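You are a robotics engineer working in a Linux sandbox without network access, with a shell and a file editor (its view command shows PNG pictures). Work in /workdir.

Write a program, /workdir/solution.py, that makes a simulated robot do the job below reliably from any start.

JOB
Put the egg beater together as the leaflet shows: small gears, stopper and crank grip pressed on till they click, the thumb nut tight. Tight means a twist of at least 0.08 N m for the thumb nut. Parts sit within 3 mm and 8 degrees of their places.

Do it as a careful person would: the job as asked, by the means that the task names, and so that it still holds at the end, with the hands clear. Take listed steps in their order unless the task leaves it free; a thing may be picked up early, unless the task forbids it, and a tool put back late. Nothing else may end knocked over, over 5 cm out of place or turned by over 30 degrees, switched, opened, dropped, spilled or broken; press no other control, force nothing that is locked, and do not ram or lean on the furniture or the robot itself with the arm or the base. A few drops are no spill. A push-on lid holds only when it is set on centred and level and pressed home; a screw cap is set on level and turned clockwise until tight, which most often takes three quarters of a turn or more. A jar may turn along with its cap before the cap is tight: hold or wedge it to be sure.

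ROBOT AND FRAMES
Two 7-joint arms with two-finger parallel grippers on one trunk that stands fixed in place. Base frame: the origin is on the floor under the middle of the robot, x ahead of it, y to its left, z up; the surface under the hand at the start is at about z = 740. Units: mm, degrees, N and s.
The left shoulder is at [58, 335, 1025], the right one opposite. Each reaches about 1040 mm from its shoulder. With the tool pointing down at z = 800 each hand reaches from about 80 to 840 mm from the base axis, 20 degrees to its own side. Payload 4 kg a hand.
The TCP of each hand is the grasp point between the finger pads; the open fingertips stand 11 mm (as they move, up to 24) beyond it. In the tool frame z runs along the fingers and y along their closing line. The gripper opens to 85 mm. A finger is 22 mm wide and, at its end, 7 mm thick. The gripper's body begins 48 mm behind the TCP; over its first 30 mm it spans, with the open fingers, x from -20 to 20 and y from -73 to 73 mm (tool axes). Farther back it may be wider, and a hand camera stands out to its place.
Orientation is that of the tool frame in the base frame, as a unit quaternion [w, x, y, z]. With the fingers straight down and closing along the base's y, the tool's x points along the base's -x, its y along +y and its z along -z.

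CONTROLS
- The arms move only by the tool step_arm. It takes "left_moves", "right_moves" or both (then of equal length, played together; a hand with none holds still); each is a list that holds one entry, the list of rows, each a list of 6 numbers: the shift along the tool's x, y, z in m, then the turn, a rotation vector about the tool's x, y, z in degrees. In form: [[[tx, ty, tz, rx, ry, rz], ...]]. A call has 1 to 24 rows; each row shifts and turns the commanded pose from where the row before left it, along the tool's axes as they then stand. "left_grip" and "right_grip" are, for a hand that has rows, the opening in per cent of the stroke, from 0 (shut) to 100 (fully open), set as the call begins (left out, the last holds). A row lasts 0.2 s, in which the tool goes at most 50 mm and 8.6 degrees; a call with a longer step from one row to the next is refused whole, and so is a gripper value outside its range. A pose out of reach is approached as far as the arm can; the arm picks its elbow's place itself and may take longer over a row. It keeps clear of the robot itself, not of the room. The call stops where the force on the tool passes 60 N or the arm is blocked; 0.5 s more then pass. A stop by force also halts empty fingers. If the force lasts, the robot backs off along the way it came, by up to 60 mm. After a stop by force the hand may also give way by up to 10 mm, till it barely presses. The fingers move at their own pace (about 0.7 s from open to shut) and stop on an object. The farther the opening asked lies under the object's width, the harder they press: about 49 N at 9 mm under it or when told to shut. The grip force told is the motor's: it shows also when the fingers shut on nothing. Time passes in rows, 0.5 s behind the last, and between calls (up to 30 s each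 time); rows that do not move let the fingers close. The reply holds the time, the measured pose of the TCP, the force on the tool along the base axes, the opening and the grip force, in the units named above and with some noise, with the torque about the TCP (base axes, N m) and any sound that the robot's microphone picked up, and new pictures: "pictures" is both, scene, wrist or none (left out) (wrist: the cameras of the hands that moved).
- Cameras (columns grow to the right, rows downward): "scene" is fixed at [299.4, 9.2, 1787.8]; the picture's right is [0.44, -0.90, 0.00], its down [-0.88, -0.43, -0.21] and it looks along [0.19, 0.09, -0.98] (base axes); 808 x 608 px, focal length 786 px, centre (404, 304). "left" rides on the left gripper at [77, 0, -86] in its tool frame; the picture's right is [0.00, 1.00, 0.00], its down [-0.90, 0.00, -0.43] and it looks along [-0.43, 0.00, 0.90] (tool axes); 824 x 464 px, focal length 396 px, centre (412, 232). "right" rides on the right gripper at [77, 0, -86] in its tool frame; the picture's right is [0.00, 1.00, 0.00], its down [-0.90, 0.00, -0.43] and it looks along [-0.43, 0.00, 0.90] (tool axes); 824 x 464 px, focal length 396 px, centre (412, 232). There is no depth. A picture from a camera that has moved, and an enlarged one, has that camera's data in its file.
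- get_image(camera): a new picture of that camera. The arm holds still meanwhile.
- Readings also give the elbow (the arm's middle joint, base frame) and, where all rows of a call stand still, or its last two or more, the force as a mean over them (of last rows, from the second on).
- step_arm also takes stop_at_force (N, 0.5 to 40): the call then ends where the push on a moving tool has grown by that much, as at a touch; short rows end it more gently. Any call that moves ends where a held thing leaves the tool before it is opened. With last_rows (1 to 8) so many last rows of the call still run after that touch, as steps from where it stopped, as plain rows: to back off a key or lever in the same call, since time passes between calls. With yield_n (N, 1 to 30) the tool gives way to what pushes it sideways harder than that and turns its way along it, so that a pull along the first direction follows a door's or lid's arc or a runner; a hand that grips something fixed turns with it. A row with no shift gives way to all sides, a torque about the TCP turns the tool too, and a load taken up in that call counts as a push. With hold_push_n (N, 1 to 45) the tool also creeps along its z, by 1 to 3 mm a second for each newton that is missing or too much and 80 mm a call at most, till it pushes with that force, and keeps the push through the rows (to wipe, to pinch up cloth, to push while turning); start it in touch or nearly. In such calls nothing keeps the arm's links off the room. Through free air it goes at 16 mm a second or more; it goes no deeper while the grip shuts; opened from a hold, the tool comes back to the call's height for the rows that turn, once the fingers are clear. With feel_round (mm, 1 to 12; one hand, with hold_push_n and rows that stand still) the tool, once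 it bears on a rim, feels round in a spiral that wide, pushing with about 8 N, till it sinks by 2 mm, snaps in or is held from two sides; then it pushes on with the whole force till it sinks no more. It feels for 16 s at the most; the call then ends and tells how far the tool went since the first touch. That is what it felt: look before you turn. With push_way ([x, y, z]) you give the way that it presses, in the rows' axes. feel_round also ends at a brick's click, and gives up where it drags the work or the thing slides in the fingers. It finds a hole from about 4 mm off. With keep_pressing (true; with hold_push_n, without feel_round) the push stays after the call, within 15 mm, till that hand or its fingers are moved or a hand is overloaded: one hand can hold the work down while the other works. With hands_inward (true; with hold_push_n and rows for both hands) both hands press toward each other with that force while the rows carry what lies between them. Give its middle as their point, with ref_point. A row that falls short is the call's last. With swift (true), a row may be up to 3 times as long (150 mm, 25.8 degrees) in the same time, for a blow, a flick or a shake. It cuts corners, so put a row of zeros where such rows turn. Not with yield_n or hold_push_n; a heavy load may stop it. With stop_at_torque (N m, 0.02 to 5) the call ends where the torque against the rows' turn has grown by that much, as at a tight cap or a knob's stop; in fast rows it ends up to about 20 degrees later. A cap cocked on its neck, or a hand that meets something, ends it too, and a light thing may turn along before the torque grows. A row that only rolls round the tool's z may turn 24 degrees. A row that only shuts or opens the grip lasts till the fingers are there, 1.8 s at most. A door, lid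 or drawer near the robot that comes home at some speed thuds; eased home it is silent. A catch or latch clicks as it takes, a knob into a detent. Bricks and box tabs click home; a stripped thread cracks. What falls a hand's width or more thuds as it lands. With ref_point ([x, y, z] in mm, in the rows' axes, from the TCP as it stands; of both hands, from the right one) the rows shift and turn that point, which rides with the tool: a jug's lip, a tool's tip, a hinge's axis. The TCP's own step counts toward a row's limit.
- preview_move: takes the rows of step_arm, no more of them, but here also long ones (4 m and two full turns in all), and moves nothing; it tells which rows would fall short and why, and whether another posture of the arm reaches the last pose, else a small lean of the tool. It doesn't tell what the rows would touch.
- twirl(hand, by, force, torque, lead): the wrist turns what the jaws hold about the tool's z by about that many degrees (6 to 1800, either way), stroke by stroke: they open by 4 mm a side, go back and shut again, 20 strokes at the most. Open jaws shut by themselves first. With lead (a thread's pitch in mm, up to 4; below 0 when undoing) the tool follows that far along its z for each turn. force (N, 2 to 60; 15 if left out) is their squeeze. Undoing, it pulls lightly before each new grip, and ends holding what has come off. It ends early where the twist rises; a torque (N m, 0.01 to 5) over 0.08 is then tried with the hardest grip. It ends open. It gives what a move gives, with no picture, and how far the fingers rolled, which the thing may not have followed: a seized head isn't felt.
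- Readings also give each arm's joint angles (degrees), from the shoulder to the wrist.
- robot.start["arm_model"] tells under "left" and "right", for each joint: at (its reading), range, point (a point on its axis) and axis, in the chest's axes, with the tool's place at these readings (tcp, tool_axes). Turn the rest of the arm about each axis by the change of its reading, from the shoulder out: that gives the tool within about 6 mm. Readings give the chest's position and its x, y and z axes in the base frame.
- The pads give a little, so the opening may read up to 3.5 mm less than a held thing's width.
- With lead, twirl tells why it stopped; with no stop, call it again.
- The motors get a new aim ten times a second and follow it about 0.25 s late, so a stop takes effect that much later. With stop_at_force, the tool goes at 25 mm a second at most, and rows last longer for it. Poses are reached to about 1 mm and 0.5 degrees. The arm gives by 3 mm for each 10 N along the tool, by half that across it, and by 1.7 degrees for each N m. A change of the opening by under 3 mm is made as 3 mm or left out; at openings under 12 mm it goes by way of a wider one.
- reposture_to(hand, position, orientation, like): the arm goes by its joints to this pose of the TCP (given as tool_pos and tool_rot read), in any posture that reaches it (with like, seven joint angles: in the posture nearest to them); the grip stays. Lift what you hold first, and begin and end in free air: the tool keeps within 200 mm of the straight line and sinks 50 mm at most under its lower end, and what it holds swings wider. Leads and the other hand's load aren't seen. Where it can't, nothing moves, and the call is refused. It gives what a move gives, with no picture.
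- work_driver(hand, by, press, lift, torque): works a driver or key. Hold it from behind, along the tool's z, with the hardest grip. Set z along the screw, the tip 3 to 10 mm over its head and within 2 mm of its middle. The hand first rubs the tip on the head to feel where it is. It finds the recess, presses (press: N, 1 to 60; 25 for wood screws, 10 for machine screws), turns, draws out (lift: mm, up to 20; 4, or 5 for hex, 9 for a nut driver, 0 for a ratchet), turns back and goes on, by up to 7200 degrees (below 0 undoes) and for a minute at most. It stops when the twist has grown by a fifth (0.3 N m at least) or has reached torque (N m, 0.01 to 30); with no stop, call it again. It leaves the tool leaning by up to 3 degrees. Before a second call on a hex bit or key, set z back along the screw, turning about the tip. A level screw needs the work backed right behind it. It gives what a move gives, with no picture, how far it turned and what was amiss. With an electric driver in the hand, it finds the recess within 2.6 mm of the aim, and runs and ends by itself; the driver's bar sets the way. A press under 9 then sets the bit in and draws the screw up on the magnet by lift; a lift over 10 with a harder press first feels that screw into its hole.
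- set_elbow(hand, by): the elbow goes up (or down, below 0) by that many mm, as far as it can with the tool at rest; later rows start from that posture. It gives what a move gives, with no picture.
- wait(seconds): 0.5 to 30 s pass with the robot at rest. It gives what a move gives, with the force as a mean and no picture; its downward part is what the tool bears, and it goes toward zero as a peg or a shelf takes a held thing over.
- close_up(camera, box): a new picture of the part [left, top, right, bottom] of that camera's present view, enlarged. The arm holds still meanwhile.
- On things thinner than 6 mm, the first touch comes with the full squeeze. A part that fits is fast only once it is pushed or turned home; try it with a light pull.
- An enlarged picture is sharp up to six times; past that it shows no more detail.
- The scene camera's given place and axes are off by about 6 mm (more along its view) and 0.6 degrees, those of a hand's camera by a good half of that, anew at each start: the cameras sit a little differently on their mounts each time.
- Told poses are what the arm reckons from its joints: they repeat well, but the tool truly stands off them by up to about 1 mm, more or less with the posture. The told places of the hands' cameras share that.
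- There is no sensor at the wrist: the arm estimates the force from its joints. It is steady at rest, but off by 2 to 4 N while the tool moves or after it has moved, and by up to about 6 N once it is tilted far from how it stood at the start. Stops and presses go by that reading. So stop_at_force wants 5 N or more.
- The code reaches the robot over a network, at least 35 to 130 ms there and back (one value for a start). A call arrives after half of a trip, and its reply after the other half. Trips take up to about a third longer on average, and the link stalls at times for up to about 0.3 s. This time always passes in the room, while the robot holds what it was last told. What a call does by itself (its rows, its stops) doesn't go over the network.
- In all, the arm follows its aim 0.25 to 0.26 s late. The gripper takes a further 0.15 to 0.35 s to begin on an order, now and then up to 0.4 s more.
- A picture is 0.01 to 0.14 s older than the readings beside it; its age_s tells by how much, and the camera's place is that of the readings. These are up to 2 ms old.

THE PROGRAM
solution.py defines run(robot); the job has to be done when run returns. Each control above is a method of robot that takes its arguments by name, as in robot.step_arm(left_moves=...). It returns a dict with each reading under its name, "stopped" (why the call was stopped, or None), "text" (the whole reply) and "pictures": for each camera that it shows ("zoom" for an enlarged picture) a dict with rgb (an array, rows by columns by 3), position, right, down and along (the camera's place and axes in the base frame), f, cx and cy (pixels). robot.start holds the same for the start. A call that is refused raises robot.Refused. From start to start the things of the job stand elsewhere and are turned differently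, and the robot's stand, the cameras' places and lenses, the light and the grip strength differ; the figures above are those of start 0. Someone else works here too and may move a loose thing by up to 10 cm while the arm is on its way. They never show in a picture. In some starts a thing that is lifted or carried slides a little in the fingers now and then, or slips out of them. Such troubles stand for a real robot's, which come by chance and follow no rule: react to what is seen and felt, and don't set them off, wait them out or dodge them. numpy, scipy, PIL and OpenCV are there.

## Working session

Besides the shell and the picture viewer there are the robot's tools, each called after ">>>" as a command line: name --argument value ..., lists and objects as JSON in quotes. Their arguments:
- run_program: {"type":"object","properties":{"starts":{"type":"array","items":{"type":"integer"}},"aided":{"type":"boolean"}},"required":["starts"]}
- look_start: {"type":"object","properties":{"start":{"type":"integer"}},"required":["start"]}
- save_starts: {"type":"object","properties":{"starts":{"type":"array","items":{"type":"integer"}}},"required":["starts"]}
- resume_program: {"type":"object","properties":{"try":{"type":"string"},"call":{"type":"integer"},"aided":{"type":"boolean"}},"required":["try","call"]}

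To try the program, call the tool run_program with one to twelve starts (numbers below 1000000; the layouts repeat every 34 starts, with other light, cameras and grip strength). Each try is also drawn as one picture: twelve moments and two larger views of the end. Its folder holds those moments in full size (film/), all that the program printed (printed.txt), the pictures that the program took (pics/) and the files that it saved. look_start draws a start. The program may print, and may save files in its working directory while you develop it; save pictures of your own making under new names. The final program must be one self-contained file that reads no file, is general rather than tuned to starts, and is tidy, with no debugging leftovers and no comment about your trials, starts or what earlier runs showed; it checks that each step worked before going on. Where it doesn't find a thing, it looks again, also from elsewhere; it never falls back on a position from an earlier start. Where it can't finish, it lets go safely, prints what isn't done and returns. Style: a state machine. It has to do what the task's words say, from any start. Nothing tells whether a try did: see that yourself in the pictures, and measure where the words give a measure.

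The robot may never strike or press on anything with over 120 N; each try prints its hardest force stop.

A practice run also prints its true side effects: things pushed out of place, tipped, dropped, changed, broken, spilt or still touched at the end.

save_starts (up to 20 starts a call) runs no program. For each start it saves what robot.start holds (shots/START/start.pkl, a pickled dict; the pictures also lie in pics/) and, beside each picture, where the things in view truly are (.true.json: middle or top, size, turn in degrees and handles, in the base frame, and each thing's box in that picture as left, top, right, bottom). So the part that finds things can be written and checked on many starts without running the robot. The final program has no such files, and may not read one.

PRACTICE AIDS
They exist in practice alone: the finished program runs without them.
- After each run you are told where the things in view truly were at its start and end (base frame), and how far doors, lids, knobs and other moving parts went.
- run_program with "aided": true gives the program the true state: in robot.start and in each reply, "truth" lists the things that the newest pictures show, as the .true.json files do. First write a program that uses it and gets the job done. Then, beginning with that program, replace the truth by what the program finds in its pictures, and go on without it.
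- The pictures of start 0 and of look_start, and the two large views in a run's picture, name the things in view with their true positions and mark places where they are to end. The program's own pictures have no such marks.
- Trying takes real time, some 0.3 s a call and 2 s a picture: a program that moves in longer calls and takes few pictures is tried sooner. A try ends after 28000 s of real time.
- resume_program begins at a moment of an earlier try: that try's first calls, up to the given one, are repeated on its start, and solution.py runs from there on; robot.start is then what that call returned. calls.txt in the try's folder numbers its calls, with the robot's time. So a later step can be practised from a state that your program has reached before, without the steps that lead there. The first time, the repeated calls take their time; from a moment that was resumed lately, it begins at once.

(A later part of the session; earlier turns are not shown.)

```bash
cd /workdir; cat src/60_arm.py src/80_steps.py src/50_world.py
```

```text
# ---------------------------------------------------------------------------
# An arm with its gripper and its camera
# ---------------------------------------------------------------------------

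STILL = [0.0] * 6
STAND_OFF = 45.0


class Trouble(Exception):
    """A move or a step did not come out as planned."""


class OutOfReach(Trouble):
    pass


def backed(tool, mm):
    return tool.shifted(-mm * tool.axis)


def sweep(start, goal, twist, count):
    """Poses on the straight way from start to goal, the tool rolling by twist on the way."""
    swing = Rotation.from_matrix(goal.R @ turn(UP, -twist) @ start.R.T).as_rotvec()
    return [start.nudged(share * np.concatenate([goal.p - start.p, swing])).spun(share * twist)
            for share in np.linspace(0.0, 1.0, count + 1)]


def twists(start, goal):
    """The rolls about the tool's axis that lead to the goal: the short way round, then the long way."""
    normal = np.cross(start.axis, goal.axis)
    swung = turn(normal, angle_between(start.axis, goal.axis)) @ start.R if normal.any() else start.R
    short = bearing((swung.T @ goal.R)[:, 0])
    return short, short - math.copysign(360.0, short)


def roof(heights):
    """The lowest concave line over evenly spaced heights."""
    line = np.array(heights, float)
    for i, j in itertools.combinations(range(len(line)), 2):
        line[i:j + 1] = np.maximum(line[i:j + 1], np.linspace(heights[i], heights[j], j - i + 1))
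    return line


def row_between(a, b):
    vector = Rotation.from_matrix(a.R.T @ b.R).as_rotvec(degrees=True)
    return [float(v) for v in (*(a.local(b.p) / 1000.0), *vector)]


class Arm:
    UPPER_ARM, FOREARM = 421.0, 314.0
    ELBOW_UP = [0, 20, 0, 80, 0, 80, 0]
    ROWS_A_CALL = 24
    TRAVEL_MARGIN = 18.0
    LOWEST_FLIGHT = MAT + 62.0
    GIVE_ASIDE = 0.12
    PRESS_FORCES = (11.0, 18.0, 25.0, 32.0, 39.0, 45.0, 45.0)

    def __init__(self, robot, side, world):
        self.robot, self.side, self.world = robot, side, world
        self.outward = 1.0 if side == "left" else -1.0
        self.shoulder = np.array(robot.start["chest position"]) + robot.start["arm_model"][side]["point"][1]
        self.home = Pose((380.0, 520.0 * self.outward, 1070.0), frame(-UP, heading(0.0)))
        self.outstretched = Pose((600.0, 520.0 * self.outward, 1180.0), frame((1.0, 0.0, -0.6), UP))
        self.lens = Lens()
        picture = robot.start["pictures"][side]
        self.picture_size = np.array(picture["rgb"].shape[1::-1], float)
        self.focal_length, self.picture_centre = picture["f"], np.array([picture["cx"], picture["cy"]])
        self.load = None
        self.partner = None
        self.heard_click = False
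        self.read(robot.start)

    def read(self, reply):
        w, x, y, z = reply[f"{self.side}_tool_rot"]
        self.tool = Pose(reply[f"{self.side}_tool_pos"], Rotation.from_quat([x, y, z, w]).as_matrix())
        self.gap = float(reply[f"{self.side}_finger_gap"])
        self.joints = np.array(reply[f"{self.side}_joint angles"], float)
        self.force = np.array(reply[f"{self.side}_contact_force"], float)
        self.twist = float(reply[f"{self.side}_moment"][2])
        self.heard_click |= bool(re.search(r"heard:.*(snap|click)", reply.get("text", "")))
        return reply

    # Reach

    def strain(self, pose):
        """0 for a pose that is easy with the elbow up, 1 at the edge of the arm's reach."""
        out = pose.p - WRIST_TO_TCP * pose.axis - self.shoulder
        span = float(np.linalg.norm(out))
        way = out / span
        along = (self.UPPER_ARM ** 2 - self.FOREARM ** 2 + span ** 2) / (2 * span)
        elbow = along * way + math.sqrt(max(self.UPPER_ARM ** 2 - along ** 2, 0.0)) * unit(UP - way[2] * way)
        wrist_bend = angle_between(out - elbow, pose.axis)
        return max(0.0, (span - 620) / 105, (380 - span) / 100, (wrist_bend - 92) / 20, (200 - out[0]) / 100)

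    def can_follow(self, poses):
        rows = [row_between(a, b) for a, b in zip([self.tool] + poses, poses)]
        try:
            reply = self.robot.preview_move(**{f"{self.side}_moves": [rows]})
        except self.robot.Refused:
            return False
        return "fall short" not in reply["text"]

    # Moves

    def step(self, rows, **options):
        """Run rows, in as many calls as they need; stop at the first call that is stopped."""
        if "opening" in options:
            options[f"{self.side}_grip"] = float(np.clip(100.0 * options.pop("opening") / STROKE, 0.0, 100.0))
        for first in range(0, len(rows), self.ROWS_A_CALL):
            batch = {f"{self.side}_moves": [rows[first:first + self.ROWS_A_CALL]]}
            reply = self.read(self.robot.step_arm(**batch, **options))
            if reply["stopped"]:
                break
        return reply

    def follow(self, poses, stride=45.0, **options):
        """Go straight from pose to pose, pausing at sharp corners."""
        rows, last, way = [], self.tool, None
        for pose in poses:
            if pose.distance(last) > 5.0:
                if way is not None and angle_between(way, pose.p - last.p) > 45:
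                    rows.append(STILL)
                way = pose.p - last.p
            count = max(1, math.ceil(max(pose.distance(last) / stride, pose.angle(last) / 8.4)))
            stops = [last.towards(pose, k / count) for k in range(count + 1)]
            rows += [row_between(a, b) for a, b in zip(stops, stops[1:])]
            last = pose
        return self.step(rows, **options)

    def go(self, poses, stride=45.0, **options):
        """Follow poses through free air, and make sure of arriving."""
        for path in (poses, poses[-1:]):
            stopped = self.follow(path, stride, **options)["stopped"]
            if stopped:
                raise Trouble(f"the {self.side} arm was {stopped}")
            if self.tool.distance(poses[-1]) < 6.0 and self.tool.angle(poses[-1]) < 4.0:
                return
            if self.tool.distance(poses[-1]) > 25.0 or self.tool.angle(poses[-1]) > 10.0:
                break
        raise OutOfReach(f"the {self.side} arm fell short")

    def settle(self, goal):
        """Take out what is left of the way to a pose."""
        for _ in range(3):
            if self.tool.distance(goal) > 0.3 or self.tool.angle(goal) > 0.3:
                self.go([goal], 10.0)

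    def touch(self, goal, stride, force):
        """Go slowly towards a pose till something pushes back; tell whether it did."""
        return bool(self.follow([goal], stride, stop_at_force=force)["stopped"])

    def bear_down(self, rows, force, **options):
        """Run rows while the tool pushes straight down."""
        return self.step(rows, hold_push_n=force, push_way=(self.tool.R.T @ -UP).tolist(), **options)

    def press(self, further=0.0):
        """Push down harder and harder till something clicks, if need be some mm further still, and ease off.

        The arm bends aside under the load, and is steered against that, so as not to tip the work.
        """
        touch, calm = self.tool, self.force

        def push(force):
            aim = touch.p + self.GIVE_ASIDE * (self.force - calm)
            self.bear_down([row_between(self.tool, Pose((*aim[:2], self.tool.p[2]), touch.R))] + [STILL] * 4, force)

        for most in self.PRESS_FORCES:
            push(most)
            if self.heard_click:
                break
        if further and not self.heard_click:
            self.follow([self.tool.raised(-further)], 0.5)
        for force in (*np.arange(most - 9.0, 5.0, -9.0), 2.0, 2.0):
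            push(float(force))

    def set_gap(self, opening):
        self.step([STILL], opening=opening)

    def withdraw(self):
        self.follow([backed(self.tool, STAND_OFF)], 10.0)

    def skin(self):
        """Points all over the gripper and what it holds."""
        skin = gripper_skin(round(self.gap))
        return skin if self.load is None else np.vstack([skin, self.load.hull])

    def route(self, start, goal, twist, skin):
        """Corners of a way that rises as far as it must to clear what lies between."""
        count = int(np.clip(max(goal.distance(start) / 35, abs(twist) / 20, goal.angle(start) / 20), 2, 16))
        poses = sweep(start, goal, twist, count)
        rises = np.array([max(0.0, self.LOWEST_FLIGHT - pose.apply(skin)[:, 2].min()) for pose in poses])
        blocked = np.arange(count + 1)
        while len(blocked) and rises.max() < 320:
            room = self.world.clearance([poses[k].raised(rises[k]) for k in blocked], skin, (), self.TRAVEL_MARGIN)
            blocked = blocked[room < self.TRAVEL_MARGIN]
            rises[blocked] += 12.0
        padded = np.pad(rises, 1)
        rises = roof(np.maximum(rises, 0.6 * np.maximum(padded[:-2], padded[2:])))
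        return [pose.raised(rise) for pose, rise in zip(poses, rises)] + [goal]

    def find_route(self, goal, onward, skin):
        spare_roll = [goal.spun(12.0), goal.spun(-12.0)] if onward else []
        for twist in twists(self.tool, goal):
            path = self.route(self.tool, goal, twist, skin)
            if self.can_follow(path + spare_roll + list(onward)):
                return path
        return None

    def travel(self, goal, onward=(), opening=None):
        """Go to a pose in free air, in a posture from which the onward poses are in reach too."""
        self.partner.go_home()
        skin, options = self.skin(), {}
        if opening is not None:
            skin, options = np.vstack([skin, gripper_skin(round(opening))]), {"opening": opening}
        path = self.find_route(goal, onward, skin)
        if path is None:
            self.go_home(tidy=True)
            path = self.find_route(goal, onward, skin)
        if path is None:
            raise OutOfReach(f"the {self.side} arm finds no way")
        self.go(path, 45.0 if self.load is None else 32.0, **options)

    def go_home(self, tidy=False):
        """Leave the work free, and straighten out a posture that has drifted."""
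        if self.tool.distance(self.home) > 10.0 or self.tool.angle(self.home) > 5.0:
            path = self.find_route(self.home, (), self.skin())
            if path is None:
                self.follow([self.tool.raised(max(self.home.p[2] - self.tool.p[2], 1.0))])
            else:
                self.go(path)
        if tidy or self.tool.distance(self.home) > 10.0 or np.abs(self.joints[[2, 4]]).max() > 45.0:
            if not self.reposture(self.home):
                self.reposture(self.outstretched)
                self.reposture(self.home)
        if self.tool.distance(self.home) > 10.0:
            raise OutOfReach(f"the {self.side} arm cannot get home")

    def reposture(self, pose):
        """Go to a pose by the joints, ending with the elbow up; tell whether a way was found."""
        x, y, z, w = Rotation.from_matrix(pose.R).as_quat().tolist()
        for _ in range(3):
            with contextlib.suppress(self.robot.Refused):
                self.read(self.robot.reposture_to(hand=self.side, position=pose.p.tolist(),
                                                  orientation=[w, x, y, z], like=self.ELBOW_UP))
                return True
        return False

    # Pictures

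    def look(self, point=None, radius=None):
        """A picture from the hand's camera: all of it, or enlarged round a point."""
        if point is None:
            picture = self.robot.get_image(camera=self.side)["pictures"][self.side]
        else:
            picture = self.robot.close_up(camera=self.side, box=self.box_round(point, radius))["pictures"]["zoom"]
        return View(picture, self.lens, self.tool, self.gap)

    def box_round(self, point, radius):
        size = self.picture_size
        q = (self.tool @ CAMERA_IN_TOOL @ self.lens.mount).local(point)
        scale = self.focal_length / max(q[2], 20.0)
        half = size / 2 * np.clip(2 * radius * scale / size[1], 1 / 6, 1.0)
        middle = np.clip(self.picture_centre + scale * q[:2], half, size - half)
        return [int(round(v)) for v in (*(middle - half), *(middle + half))]


# ---------------------------------------------------------------------------
# The leaflet's steps
# ---------------------------------------------------------------------------

@dataclass(eq=False)
class Step:
    """A part and its seat, which is a point of the part that an earlier step has put on.

    Heights count from the seat: the part first passes its host at entry, must find its way in at mouth, and comes
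    to rest at rest. It is spun against the deck by spin and any multiple of period, and is loose sideways by play.
    """
    name: str
    kind: Kind
    host: "Step" = None
    seat: tuple = (0, 0, 0)
    entry: float = 0.0
    mouth: float = 0.0
    rest: float = 0.0
    play: float = 0.0
    spin: float = 0.0
    period: int = 15
    fastening: str = ""

    part: Thing = None
    done: bool = False
    fastened: bool = False
    fastenings_tried: int = 0
    setbacks: int = 0
    grasps_tried: list = field(default_factory=list)

    @property
    def catch(self):
        """Below this height the part has found its way in."""
        return max(self.rest + 1.3, self.mouth - 2.5)

    @property
    def clicked(self):
        return self.fastened and self.fastening == "press"


def leaflet_steps():
    tub = Step("tub", TUB, done=True)
    deck = Step("deck on the tub", DECK, tub, (0, 0, DECK_OVER_TUB), 7.0, 6.0, play=2.0, period=180)
    whisks = [Step(f"{which} whisk in its hole", WHISK, deck, (x, 0, 0), 62.0, 5.0)
              for which, x in (("first", WHISK_X), ("second", -WHISK_X))]
    gears = [Step(f"{which} small gear pressed on", GEAR, whisk, (0, 0, 4), 12.0, 12.0,
                  spin=15.0, period=30, fastening="press") for which, whisk in zip(("first", "second"), whisks)]
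    stopper = Step("stopper pressed in", STOPPER, deck, (*FILLER, -5), 5.0, 5.0, fastening="press")
    wheel = Step("crank wheel on the post", WHEEL, deck, (0, 0, 4), 37.7, 27.7, period=360)
    collar = Step("collar on the post", COLLAR, deck, (0, 0, 23.4), 18.3, 8.3)
    nut = Step("thumb nut tight", NUT, deck, (0, 0, 32), 9.7, 9.7, rest=7.1, fastening="screw")
    grip = Step("crank grip pressed on", GRIP, wheel, (CRANK_LENGTH, 0, 20), 12.9, 12.9, fastening="press")
    return [tub, deck, *whisks, *gears, stopper, wheel, collar, nut, grip]


class Work:
    """The steps, and where what they have built stands."""

    def __init__(self, world, lookout):
        self.world, self.lookout = world, lookout
        self.steps = leaflet_steps()

    @property
    def base(self):
        """The top of the work: the deck once it is on, and the tub before."""
        tub, deck = self.steps[:2]
        return deck.part if deck.done else tub.part

    def seat(self, step, like=None):
        """Where a step's part belongs; with like, spun as near to that pose as it may be."""
        seat = Pose(step.host.part.pose.apply(step.seat), self.base.pose.spun(step.spin).R)
        if like is None:
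            return seat
        turned = bearing((seat.R.T @ like.R)[:, 0])
        return seat.spun(turned - wrap(turned, step.period) * bool(step.kind.shape.spin_period))

    def offset(self, step):
        """How far a step's part is beside its seat, and how far above it."""
        x, y, z = step.part.pose.p - self.seat(step).p
        return math.hypot(x, y), z

    def has_caught(self, step):
        """Whether a step's part stands upright on the way down to its seat."""
        aside, height = self.offset(step)
        return aside < 2.4 + 1.5 * step.play and -3.0 < height < step.catch + 0.7 and step.part.pose.tilt < 7.0

    def is_home(self, step):
        steepest = min(5.0, math.degrees(2.5 / step.kind.shape.radius))
        return self.has_caught(step) and self.offset(step)[1] < 2.2 and step.part.pose.tilt < steepest

    def build_in(self, step):
        pose = step.part.pose
        step.part.pose = Pose((*pose.p[:2], self.seat(step).p[2]), frame(UP, pose.R[:, 0]))
        step.done = step.part.built_in = step.host.part.built_in = True
        if step.kind is GEAR:
            self.join(step.host, step)

    def join(self, whisk, gear):
        """From now on a whisk and the gear that is pressed on it are one part."""
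        whisk.kind, whisk.spin, whisk.period = GEARED_WHISK, gear.spin, gear.period
        whisk.part.kind, whisk.part.pose = GEARED_WHISK, gear.part.pose.raised(-gear.seat[2])
        self.world.things.remove(gear.part)
        self.steps.remove(gear)

    def free_whisks(self):
        """The steps of the whisks that only lie in their holes, as the crank wheel is not yet over them."""
        covered = any(step.done for step in self.steps if step.kind is WHEEL)
        return [step for step in self.steps if step.done and step.kind in (WHISK, GEARED_WHISK) and not covered]

    def screens(self, but, also=None):
        things = [step.part for step in self.steps[1:] if step.done] + [also]
        return [(thing.shape, thing.pose) for thing in things if thing not in (but, None)]

    def move(self, pose, rider=None):
        """Take it that the base is at a pose, with all that is built and a part that sits on it."""
        spin = turn(UP, pose.yaw - self.base.pose.yaw)
        change = Pose(pose.p - spin @ self.base.pose.p, spin)
        for thing in [step.part for step in self.steps if step.done] + [rider] * (rider is not None):
            thing.pose = change @ thing.pose

    def track(self, views, rider=None, held=None):
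        """Follow the deck as it is nudged about; tell whether the pictures show it."""
        deck = self.base
        if deck.kind is not DECK:
            return True
        start, screens = deck.pose.raised(MAT + DECK_OVER_TUB - deck.pose.p[2]), self.screens(deck, rider or held)
        pose, _ = fit_closely(deck.shape, start, views, 5.0, LEVEL, screens, 5)
        pose, merit = fit(deck.shape, pose, views, 1.5, UPRIGHT, screens)
        if merit > PLAIN:
            self.move(pose, rider)
        return merit > PLAIN

    def track_host(self, step, views):
        """Follow the part that carries a step's seat, which has some play on the deck."""
        host = step.host.part
        if host is not self.base:
            pose, merit = fit_closely(host.shape, host.pose, views, 2.5, LEVEL, self.screens(host, step.part), 4)
            if merit > LIKELY:
                host.pose = pose

    def find(self, rider=None):
        """Look for the deck from farther off, as it has been moved."""
        deck = self.base
        if deck.kind is DECK:
            views = self.lookout.views_round(deck, distance=230.0)
            poses = [deck.pose.spun(a) for a in range(-60, 61, 3)]
            plate, merit = find_large(PLATE, poses, level_shifts(130, 130, 6), views)
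            if merit > PLAIN:
                self.move(plate.pose, rider)
            if not self.track(views, rider):
                raise Trouble("the deck is not to be seen level on the tub")


# ---------------------------------------------------------------------------
# What is known to be on the table, and how near the gripper comes to it
# ---------------------------------------------------------------------------

WORK_AREA = np.array([330.0, 490.0])


class World:
    def __init__(self):
        self.things = []

    def all(self, kind):
        return [thing for thing in self.things if thing.kind is kind]

    def loose(self, kind):
        return [thing for thing in self.all(kind) if not thing.built_in]

    def the(self, kind):
        return next(iter(self.all(kind)), None)

    @staticmethod
    @contextlib.contextmanager
    def supposing(thing, pose):
        real, thing.pose = thing.pose, pose
        try:
            yield
        finally:
            thing.pose = real

    def on_mat(self, points):
        return self.the(MAT_KIND).pose.local(points)

    def in_work_area(self, point):
        return bool(np.all(np.abs(self.on_mat(point)[:2]) < WORK_AREA))

    def floor(self, points):
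        """The height of the mat or the table under each point."""
        return np.where(np.all(np.abs(self.on_mat(points)[..., :2]) < MAT_HALF, axis=-1), MAT, TABLE)

    def shelf(self, point):
        """The height of the work's top if a point is over it, else None."""
        tub = self.the(TUB)
        if tub is not None and np.all(np.abs(tub.pose.local(point)[:2]) < (90, 63)):
            return MAT + DECK_OVER_TUB
        return None

    def floors_near(self, point):
        """The heights at which a part may rest near a point."""
        return sorted({*self.floor(point + ring(35.0, 0.0, 12)), self.shelf(point)} - {None})

    def trespass(self, points, near):
        """How deep points dip into the room beyond the mat's ends, where cloths and dishes lie, save near a place."""
        beyond = np.abs(self.on_mat(points)[:, 1]) - MAT_HALF[1] - 12.0
        depth = np.minimum(beyond, TABLE + 55.0 - points[:, 2])
        return float(np.max(depth[np.linalg.norm(points - near, axis=1) > 45.0], initial=0.0))

    def hovering(self, thing, skip=()):
        """How far a thing is from resting on anything, or how deep it is sunk in."""
        return abs(float(self.distances(thing.hull, (thing, *skip)).min()))

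    @staticmethod
    def overlap(a, b):
        return b.shape.distance(b.pose.local(a.pose.apply(a.shape.core))).min() < 0.0

    def distances(self, points, skip=(), ground=True, reach=30.0):
        """Distance (up to reach) from each point to the nearest thing."""
        nearest, (x, y, z) = np.full(len(points), reach), points.T.copy()
        if ground:
            nearest = np.minimum(nearest, z - TABLE)
        for thing in self.things:
            if thing in skip or (thing.kind is MAT_KIND and not ground):
                continue
            hull = thing.hull.T.copy()
            low, high = hull.min(axis=1) - reach, hull.max(axis=1) + reach
            near = np.flatnonzero((z < high[2]) & (x > low[0]) & (x < high[0]) & (y > low[1]) & (y < high[1]))
            if len(near):
                nearest[near] = np.minimum(nearest[near], thing.shape.distance(thing.pose.local(points[near])))
        return nearest

    def clearance(self, poses, skin, skip=(), reach=8.0):
        """For each pose, how near (up to reach) a skin of points that is put there comes to anything."""
        result = []
        for first in range(0, len(poses), 100):
            points = np.concatenate([pose.apply(skin) for pose in poses[first:first + 100]])
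            result.append(self.distances(points, skip, reach=reach).reshape(-1, len(skin)).min(axis=1))
        return np.concatenate(result) if result else np.zeros(0)

    def in_sight(self, points, eye, skip=()):
        """The share of the points that nothing hides from an eye there."""
        steps = np.arange(6.0, 170.0, 3.0)[:, None]
        trails = points[:, None] + steps * unit(eye - points)[:, None]
        free = self.distances(trails.reshape(-1, 3), skip, False, 1.0).reshape(len(points), -1) > 0.5
        return float(free.all(axis=1).mean())

    def shows(self, thing, eye):
        """The share of a thing that other things do not hide from an eye there."""
        hull = thing.hull
        return self.in_sight((hull[::max(1, len(hull) // 12)] + thing.middle) / 2, eye, (thing,))

    def screens(self, point, skip=()):
        """The things that may hide something at a point."""
        return [(thing.shape, thing.pose) for thing in self.things
                if thing not in skip and thing.kind not in (MAT_KIND, LEAFLET, TUB)
                and thing.shape.distance(thing.pose.local(point)) < 70]
```

```bash
cd /workdir; cat src/75_planning.py src/72_lookout.py
```

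```text
# ---------------------------------------------------------------------------
# Choosing how to take a part and set it down
# ---------------------------------------------------------------------------

SPINS = np.arange(0, 360, 15)
PLAY = 10.0


def exit_shifts(way):
    return [way * mm for mm in (5, 12, 25, STAND_OFF)] + [way * STAND_OFF + UP * mm for mm in (20, 45, 70)]


class Grasp:
    """A way of holding a part: the tool's pose in the part's frame, at each of the spins about its axis.

    In a skew grasp the fingers come down askew to a lying part, which swings into line as they shut.
    """

    def __init__(self, kind, hold, tool, cost, skew=0.0):
        self.hold, self.cost = hold, hold.penalty + cost + abs(skew) / 20
        play = PLAY + 0.5 * abs(skew)
        self.opening, self.skin = hold.width + play, gripper_skin(hold.width, play)
        pivot = Pose(UP * np.mean(hold.span))
        askew = pivot @ Pose(R=turn((1, 0, 0), skew)) @ pivot.inverse() @ tool
        self.holding, self.taking = ([Pose().spun(spin) @ pose for spin in SPINS] for pose in (tool, askew))
        skin = gripper_skin(hold.width + play - 7.0, 7.0)
        tools = self.taking if kind.shape.spin_period == 360 else self.taking[:1]
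        gaps = [min(kind.shape.distance(backed(t, mm).apply(skin)).min() for mm in (0, 15)) for t in tools]
        self.usable = np.resize(np.array(gaps) > 1.0, len(SPINS)) & np.isfinite(cost)


def round_grasp(kind, hold, lean, depth, shallow=False, skew=0.0):
    """The tool leans about its closing line, and the pads' leading corner goes to a depth.

    A shallow grasp keeps the pads within the part's girth, so that they clear the top that it lies on.
    """
    tip, side = fingertip(hold.width), 1.0 if lean <= 0 else -1.0
    aside = float(np.interp(abs(lean), (0, 20, 45, 70), (11, 5, 0, -5)))
    if shallow:
        aside = max(aside, PAD_WIDTH * math.cos(math.radians(lean)) - hold.width / 2 + 1.5, -2.6)
    R = turn((0, 1, 0), lean) @ FINGERS_DOWN
    corner = R @ (side * PAD_WIDTH / 2, 0.0, tip)
    flip = turn((1, 0, 0), 180 if hold.from_below else 0)
    tool = Pose(UP * depth + flip @ (np.array([-side * aside, 0.0, 0.0]) - corner), flip @ R)
    sideways, _, along = tool.local(UP * np.linspace(*hold.span, 12)[:, None]).T
    bite = float(np.minimum(PAD_WIDTH / 2 - np.abs(sideways), tip - along).max())
    cost = abs(lean) / 30 + 0.3 * max(0.0, 6.0 - bite) + 0.1 * shallow + 0.1 * (lean < 0)
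    return Grasp(kind, hold, tool, cost if bite > 2.2 else np.inf, skew)


def end_grasp(kind, hold, depth, side):
    tool = Pose((fingertip(hold.width) - depth, 0.0, np.mean(hold.span)), frame((-1, 0, 0), (0, side, 0)))
    return Grasp(kind, hold, tool, 0.15 * (max(hold.depths) - depth))


@functools.lru_cache(maxsize=None)
def grasps(kind):
    """Every grasp of a part, the plainest first."""
    result = []
    for hold in kind.holds:
        if hold.endwise:
            result += [end_grasp(kind, hold, depth, side) for depth in hold.depths for side in (1, -1)]
            continue
        for lean, depth in itertools.product(hold.leans, hold.depths):
            result.append(round_grasp(kind, hold, lean, depth))
            if 20 < hold.width < 32 and abs(lean) >= 20:
                result.append(round_grasp(kind, hold, lean, depth, shallow=True))
            if 20 < hold.width < 32 and abs(lean) >= 70 and max(kind.rests) > 45:
                result += [round_grasp(kind, hold, lean, depth, skew=skew) for skew in (-30, -15, 15, 30)]
    return sorted((grasp for grasp in result if grasp.usable.any()), key=lambda grasp: grasp.cost)


def rate_tools(arm, tools, skin, skip, rise=0.0, brush=0.0):
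    """What it costs to bring the tool to each of some poses and away again; inf where it can't be done.

    At a high cost the gripper's outline, which is drawn wide, may reach into things by up to brush.
    """
    world, costs = arm.world, np.full(len(tools), np.inf)
    strains = np.array([arm.strain(tool) if tool.axis[2] < -0.25 else np.inf for tool in tools])
    for k in np.flatnonzero(strains < 1.0):
        strains[k] = max(strains[k], arm.strain(backed(tools[k], STAND_OFF)), arm.strain(tools[k].raised(rise)))
    able = np.flatnonzero(strains < 1.0)
    standing = [thing for thing in world.things if thing.kind is not MAT_KIND]
    able = able[world.clearance([tools[k] for k in able], skin[skin[:, 2] > -60.0], standing) > 0.4]
    able = able[world.clearance([tools[k] for k in able], skin, skip) > 0.4 - brush]
    way_in = ((0, 6), (15, 2), (30, 0), (STAND_OFF, 0), (STAND_OFF, 30))
    near = [backed(tools[k], back).raised(up) for k in able for back, up in way_in]
    for k, room in zip(able, world.clearance(near, skin, skip).reshape(-1, len(way_in)).min(axis=1)):
        if room > 1.0 - brush:
            costs[k] = (1.5 * strains[k] ** 2 + (angle_between(tools[k].axis, -UP) / 45) ** 2
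                        + float(np.interp(room, (-3.0, 1.0, 7.0), (12.0, 1.8, 0.0)))
                        + 0.1 * world.trespass(tools[k].apply(skin), tools[k].p))
    return costs


@dataclass
class Plan:
    """One arm takes a part with a grasp, moves it out along a way, and sets it down at a goal."""
    cost: float
    arm: Arm
    grasp: Grasp
    taking: Pose
    holding: Pose
    way_out: np.ndarray
    goal: Pose


class Planner:
    """Plans for one part as it lies."""

    BRUSH = 4.0

    def __init__(self, thing, arms, banned=()):
        self.thing, self.arms, self.banned = thing, arms, banned
        self.world = arms[0].world
        hull = thing.hull
        self.pose = thing.pose.raised(float(np.clip((self.world.floor(hull) - hull[:, 2]).max(), 0.0, 2.0)))
        self.pick_costs, self.ways_out = {}, {}

    def picks(self, arm, grasp):
        if (arm, grasp) not in self.pick_costs:
            tools = [self.pose @ tool for tool in grasp.taking]
            costs = rate_tools(arm, tools, grasp.skin, (self.thing,), 80.0, self.BRUSH)
            costs[~grasp.usable] = np.inf
            for k, tool in enumerate(tools):
                costs[k] += 2.0 * sum(arm is other and tool.angle(pose) < 25 for other, pose in self.banned)
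            self.pick_costs[arm, grasp] = costs
        return self.pick_costs[arm, grasp]

    def room(self, pose, skin, shifts):
        return self.world.clearance([pose.shifted(shift) for shift in shifts], skin, (self.thing,)).min()

    def exits(self):
        """The ways along which the part itself can come free."""
        hull = self.thing.shape.hull
        least = min(self.room(self.pose, hull, [np.zeros(3)]), 0.0) - 1.0
        ways = [UP] + [slanted(slant, azimuth) for slant in (30, 60, 85) for azimuth in range(0, 360, 45)]
        return [way for way in ways if self.room(self.pose, hull, exit_shifts(way)) > least]

    def way_out(self, grasp, k):
        """The steepest exit that the gripper can follow too, or None."""
        if (grasp, k) not in self.ways_out:
            tool, skin = self.pose @ grasp.taking[k], gripper_skin(grasp.hold.width)
            least = min(self.room(tool, skin, [np.zeros(3)]) - 0.3, 0.5)
            self.ways_out[grasp, k] = next(
                (way for way in self.exits if self.room(tool, skin, exit_shifts(way)) > least), None)
        return self.ways_out[grasp, k]

    def hidden(self, tool):
        """The share of the part that the camera cannot see as the fingers stand before it."""
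        return 1.0 - self.world.shows(self.thing, backed(self.pose @ tool, STAND_OFF).apply(CAMERA_IN_TOOL.p))

    def to(self, goal, period, rise, limit=np.inf):
        """The cheapest plan that brings the part to a goal, spun by any multiple of period."""
        best = None
        allowed = (SPINS[None] - SPINS[:, None]) % period == 0
        for grasp, arm in itertools.product(grasps(self.thing.kind), self.arms):
            if grasp.cost >= limit:
                break
            picks = self.picks(arm, grasp)
            if grasp.cost + picks.min() >= limit:
                continue
            places = rate_tools(arm, [goal @ tool for tool in grasp.holding], grasp.skin, (self.thing,), rise)
            totals = np.where(allowed, grasp.cost + picks[:, None] + places[None], np.inf)
            for k in np.argsort(totals.min(axis=1)):
                j = int(totals[k].argmin())
                if totals[k, j] >= limit:
                    break
                way = self.way_out(grasp, k)
                if way is None:
                    continue
                cost = totals[k, j] + angle_between(way, UP) / 60 + 1.5 * self.hidden(grasp.taking[k])
                if cost < limit:
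                    limit, spun = cost, goal.spun(SPINS[j] - SPINS[k])
                    best = Plan(cost, arm, grasp, grasp.taking[k], grasp.holding[k], way, spun)
        return best

    def by_way_of_mat(self, goal, period, rise, limit=np.inf):
        """The first half of the cheapest plan that lays the part on the mat and takes it anew."""
        best, kind, world = None, self.thing.kind, self.world
        for spot in free_spots(world, self.thing, (self.thing.pose.p + goal.p) / 2, kind.shape.radius + 10.0):
            for rest in rests_at(kind, spot):
                first = self.to(rest, 15, 40.0, limit)
                if first is not None:
                    with world.supposing(self.thing, first.goal):
                        second = Planner(self.thing, self.arms).to(goal, period, rise, limit - first.cost)
                    if second is not None:
                        best, limit = first, first.cost + second.cost
            if best is not None:
                break
        return best


def rests_at(kind, spot):
    """The ways that a part may be laid on a spot of the mat, but for its spin."""
    return [resting(kind.shape, turn(heading(azimuth), tilt), spot, MAT)
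            for tilt in kind.rests for azimuth in (range(0, 360, 45) if tilt else (0,))]


def free_spots(world, thing, near, least_room):
    """A few roomy places on the mat, well apart, those that are handy for both arms first."""
    places = world.the(MAT_KIND).pose.apply(level_shifts(130, 320, 15) + UP * MAT_THICKNESS)
    room = np.full(len(places), 120.0)
    for other in world.things:
        if other is not thing and other.kind is not MAT_KIND:
            room = np.minimum(room, other.shape.distance(other.pose.local(places + 10 * UP)))
    worth = room - 0.15 * np.linalg.norm(places - near, axis=1) - 0.15 * np.linalg.norm(places - (520, 0, MAT), axis=1)
    worth[room < least_room] = -np.inf
    spots = []
    while len(spots) < 4 and np.isfinite(worth.max()):
        spots.append(places[worth.argmax()])
        worth[np.linalg.norm(places - spots[-1], axis=1) < 110] = -np.inf
    return spots


def plan_laying_down(arm, grasp):
    """Where on the mat a held part is best laid: in a way that it rests, or failing that as it hangs."""
    world, load = arm.world, arm.load
    spots = free_spots(world, load, arm.tool.p, 0.6 * load.shape.radius)
    if not spots:
        raise Trouble("there is no room on the mat")
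    for spot in spots:
        rests = [rest.spun(spin) for rest in rests_at(load.kind, spot) for spin in SPINS]
        costs = rate_tools(arm, [rest @ load.pose.inverse() for rest in rests], grasp.skin, (), 40.0)
        costs[world.clearance([rest.raised(4.0) for rest in rests], load.shape.hull) < 3.5] = np.inf
        if np.isfinite(costs.min()):
            return rests[int(costs.argmin())]
    return resting(load.shape, (arm.tool @ load.pose).R, spots[0], MAT)


def plan_presses(arms, part, host):
    """Arms and tool poses whose shut fingertips meet the middle of a part's top, the best first."""
    top, options = part.pose.apply(UP * part.shape.hull[:, 2].max()), []
    for lean, arm in itertools.product(range(-30, 31, 10), arms):
        R = turn((0, 1, 0), lean) @ FINGERS_DOWN
        tip = (-np.sign(lean) * PAD_WIDTH / 2, 0.0, fingertip(0.0))
        tools = [Pose(top).spun(spin) @ Pose(-R @ tip, R) for spin in SPINS]
        costs = rate_tools(arm, tools, gripper_skin(0, 2 * PLAY), (part, host), 35.0)
        options += [(cost + abs(lean) / 10 + tool.angle(arm.tool) / 180 + tool.distance(arm.tool) / 600, arm, tool)
                    for cost, tool in zip(costs, tools) if np.isfinite(cost)]
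    return [option[1:] for option in sorted(options, key=lambda option: option[0])]


def plan_strokes(arms, nut, stroke):
    """Arms and grasps from which the nut can be turned clockwise by a stroke, the best first."""
    options, count = [], 1 + stroke // (SPINS[1] - SPINS[0])
    for lean, arm in itertools.product(range(-30, 31, 10), arms):
        grasp = round_grasp(NUT, NUT.holds[0], lean, 3.0)
        tools = [Pose(nut.pose.p) @ tool for tool in grasp.holding]
        costs = rate_tools(arm, tools, grasp.skin, (nut,), 10.0)
        for k, tool in enumerate(tools):
            cost = np.take(costs, k - np.arange(count), mode="wrap").max()
            if np.isfinite(cost):
                options.append((cost + abs(lean) / 10 + tool.angle(arm.tool) / 900, arm, grasp.holding[k]))
    return [option[1:] for option in sorted(options, key=lambda option: option[0])]


# ---------------------------------------------------------------------------
# Keeping the world up to date with the hands' cameras
# ---------------------------------------------------------------------------

class Lookout:
    FIRST_LOOKS = ((570, 150), (570, -120), (420, 0), (680, 0))
    SWEEP = ((-120, 170), (-20, 370), (140, 150))
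    SWEEP_OFFSETS = ((0, 0), (90, -90), (-70, 80), (60, 110))
    SWEEP_DISTANCE = 420.0
    CALIBRATION_LOOKS = ((0, 0, -90, 300), (30, 180, -90, 240), (30, 90, -30, 220), (0, 0, 0, 260),
                         (30, 180, 60, 220), (30, 270, -150, 260), (15, 0, -120, 200))

    def __init__(self, world, arms):
        self.world, self.arms = world, arms
        self.views = []
        self.sweeps = 0

    def arms_for(self, point):
        """The arms, the one on the point's side first."""
        return sorted(self.arms, key=lambda arm: np.linalg.norm(arm.shoulder - point))

    def look_down(self, arm, point):
        move_to_view(arm, point, self.SWEEP_DISTANCE, overhead)
        self.views.append(arm.look())

    def find_mat(self):
        for x, y in self.FIRST_LOOKS:
            self.look_down(self.arms[0], np.array([x, y, MAT]))
            if len(self.views) > 1:
                poses = [Pose((520, -30, TABLE)).spun(a) for a in range(-10, 11, 2)]
                mat, merit = find_large(MAT_KIND, poses, level_shifts(180, 240, 8), self.views)
                if merit > LIKELY:
                    self.world.things.append(mat)
                    return
        raise Trouble("the mat is not to be seen")

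    def sweep(self):
        """Look down on all of the work area, each time from other places."""
        mat = self.world.the(MAT_KIND)
        ahead, aside = self.SWEEP_OFFSETS[self.sweeps % len(self.SWEEP_OFFSETS)]
        self.sweeps += 1
        for arm in self.arms:
            for x, y in self.SWEEP:
                with contextlib.suppress(OutOfReach):
                    self.look_down(arm, mat.pose.apply((x + ahead, (y + aside) * arm.outward, MAT_THICKNESS)))
            own = [view for view in self.views if view.lens is arm.lens]
            if own:
                learn_cast(own, mat)

    def find_anew(self, kind, poses, shifts, least=PLAIN):
        """Search the pictures for a large thing; what was known of it stands if it doesn't show."""
        known = self.world.the(kind)
        if known is not None and kind is not MAT_KIND:
            pose, merit = fit(kind.shape, known.pose, self.views, 10.0, LEVEL, tolerance=2.5)
            if merit > 0.8:
                known.pose = pose
                return
        found, merit = find_large(kind, poses, shifts, self.views)
        if merit > least and known is not None:
            known.pose = found.pose
        elif merit > least:
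            self.world.things.append(found)

    def find_furnishings(self):
        """Find the large things that are not built in, and the mat anew now that its ends have been seen."""
        mat = self.world.the(MAT_KIND)
        self.find_anew(MAT_KIND, [mat.pose], level_shifts(16, 160, 4), LIKELY)
        self.find_anew(LEAFLET, [(mat.pose @ Pose((240, 0, 0))).spun(a) for a in range(-14, 15, 2)],
                       level_shifts(56, 220, 7), LIKELY)
        for kind, height in ((STAND, MAT_THICKNESS), (DECK, MAT_THICKNESS + 11.0), (TUB, MAT_THICKNESS)):
            if not any(thing.built_in for thing in self.world.all(kind)):
                self.find_anew(kind, [mat.pose.raised(height).spun(a) for a in range(0, 180, 6)],
                               level_shifts(240, 400, 8))

    def survey(self):
        """Take the first look at the table."""
        self.world.things, self.views = [], []
        self.find_mat()
        for _ in self.SWEEP_OFFSETS:
            self.sweep()
            self.find_furnishings()
            if all(self.world.the(kind) for kind in (LEAFLET, STAND, DECK, TUB)):
                return
        if not (self.world.the(TUB) and (self.world.the(DECK) or self.world.the(STAND))):
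            raise Trouble("the tub or the deck is not to be seen")

    def look_afresh(self):
        """Sweep the table again, and forget where the loose parts were."""
        self.views = []
        self.sweep()
        self.world.things = [thing for thing in self.world.things if thing.built_in or not thing.kind.holds]

    def calibrate(self, arm):
        """Learn how the arm's camera sits, from the deck or the stand."""
        targets = self.world.all(DECK) + self.world.all(STAND)
        for target in sorted(targets, key=lambda thing: np.linalg.norm(thing.pose.p - arm.shoulder)):
            views = []
            for slant, azimuth, roll, distance in self.CALIBRATION_LOOKS:
                with contextlib.suppress(OutOfReach):
                    move_to_view(arm, target.middle, distance, towards(slanted(slant, azimuth), roll), target)
                    views.append(arm.look())
            if len(views) > 4:
                pose, merit = calibrate(target.shape, target.pose, views)
                if merit > 0.7:
                    target.pose = pose
                    return
                arm.lens.mount = Pose()
        raise Trouble(f"the {arm.side} camera could not be calibrated")

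    def missing(self, wanted):
        """The kinds of wanted part that are not all known, the plainest first, and how many of each."""
        kinds = sorted(dict.fromkeys(wanted), key=lambda kind: (kind.colours == "grey", -kind.shape.radius))
        counts = [(kind, wanted.count(kind) - len(self.world.loose(kind))) for kind in kinds]
        return [(kind, count) for kind, count in counts if count > 0]

    def take_stock(self, wanted):
        """Find the wanted parts; look closely at doubtful ones, and again from elsewhere for missing ones."""
        phantoms = []
        self.find_furnishings()
        for sweep in range(len(self.SWEEP_OFFSETS) - 1):
            if sweep:
                self.sweep()
            doubtful = []
            for kind, count in self.missing(wanted):
                found = find_parts(kind, count, self.views, self.world, [p for p in phantoms if p.kind is kind])
                self.world.things += [thing for thing, _ in found]
                doubtful += [thing for thing, merit in found if merit < 0.8]
            for thing in doubtful:
                if not self.inspect(thing, 15.0):
                    self.world.things.remove(thing)
                    phantoms.append(thing)
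            if not self.missing(wanted):
                return

    def views_round(self, thing, spread=None, distance=175.0):
        """Pictures of a thing from two sides; with a spread, enlarged to that much round it."""
        views, point, size = [], thing.middle, thing.shape.radius
        for arm in self.arms_for(point):
            with contextlib.suppress(OutOfReach):
                while len(views) < 2:
                    move_to_view(arm, point, distance + size, apart_from(views), thing)
                    views.append(arm.look() if spread is None else arm.look(point, size + spread))
        if not views:
            raise OutOfReach(f"no camera can be brought to the {thing.kind.name}")
        return views

    def inspect(self, thing, spread):
        """Find out just how a loose part lies; tell whether it is there."""
        views = self.views_round(thing, spread)
        if thing.kind is DECK:
            pose, merit = fit_closely(thing.shape, thing.pose, views, 6.0, UPRIGHT, tries=3)
            if merit > 0.75:
                thing.pose = pose
                return True
        found, merit = recognise(thing.kind, thing.middle, spread, views, self.world, (thing,))
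        if merit > PLAIN:
            thing.pose = found.pose
        return merit > PLAIN
```

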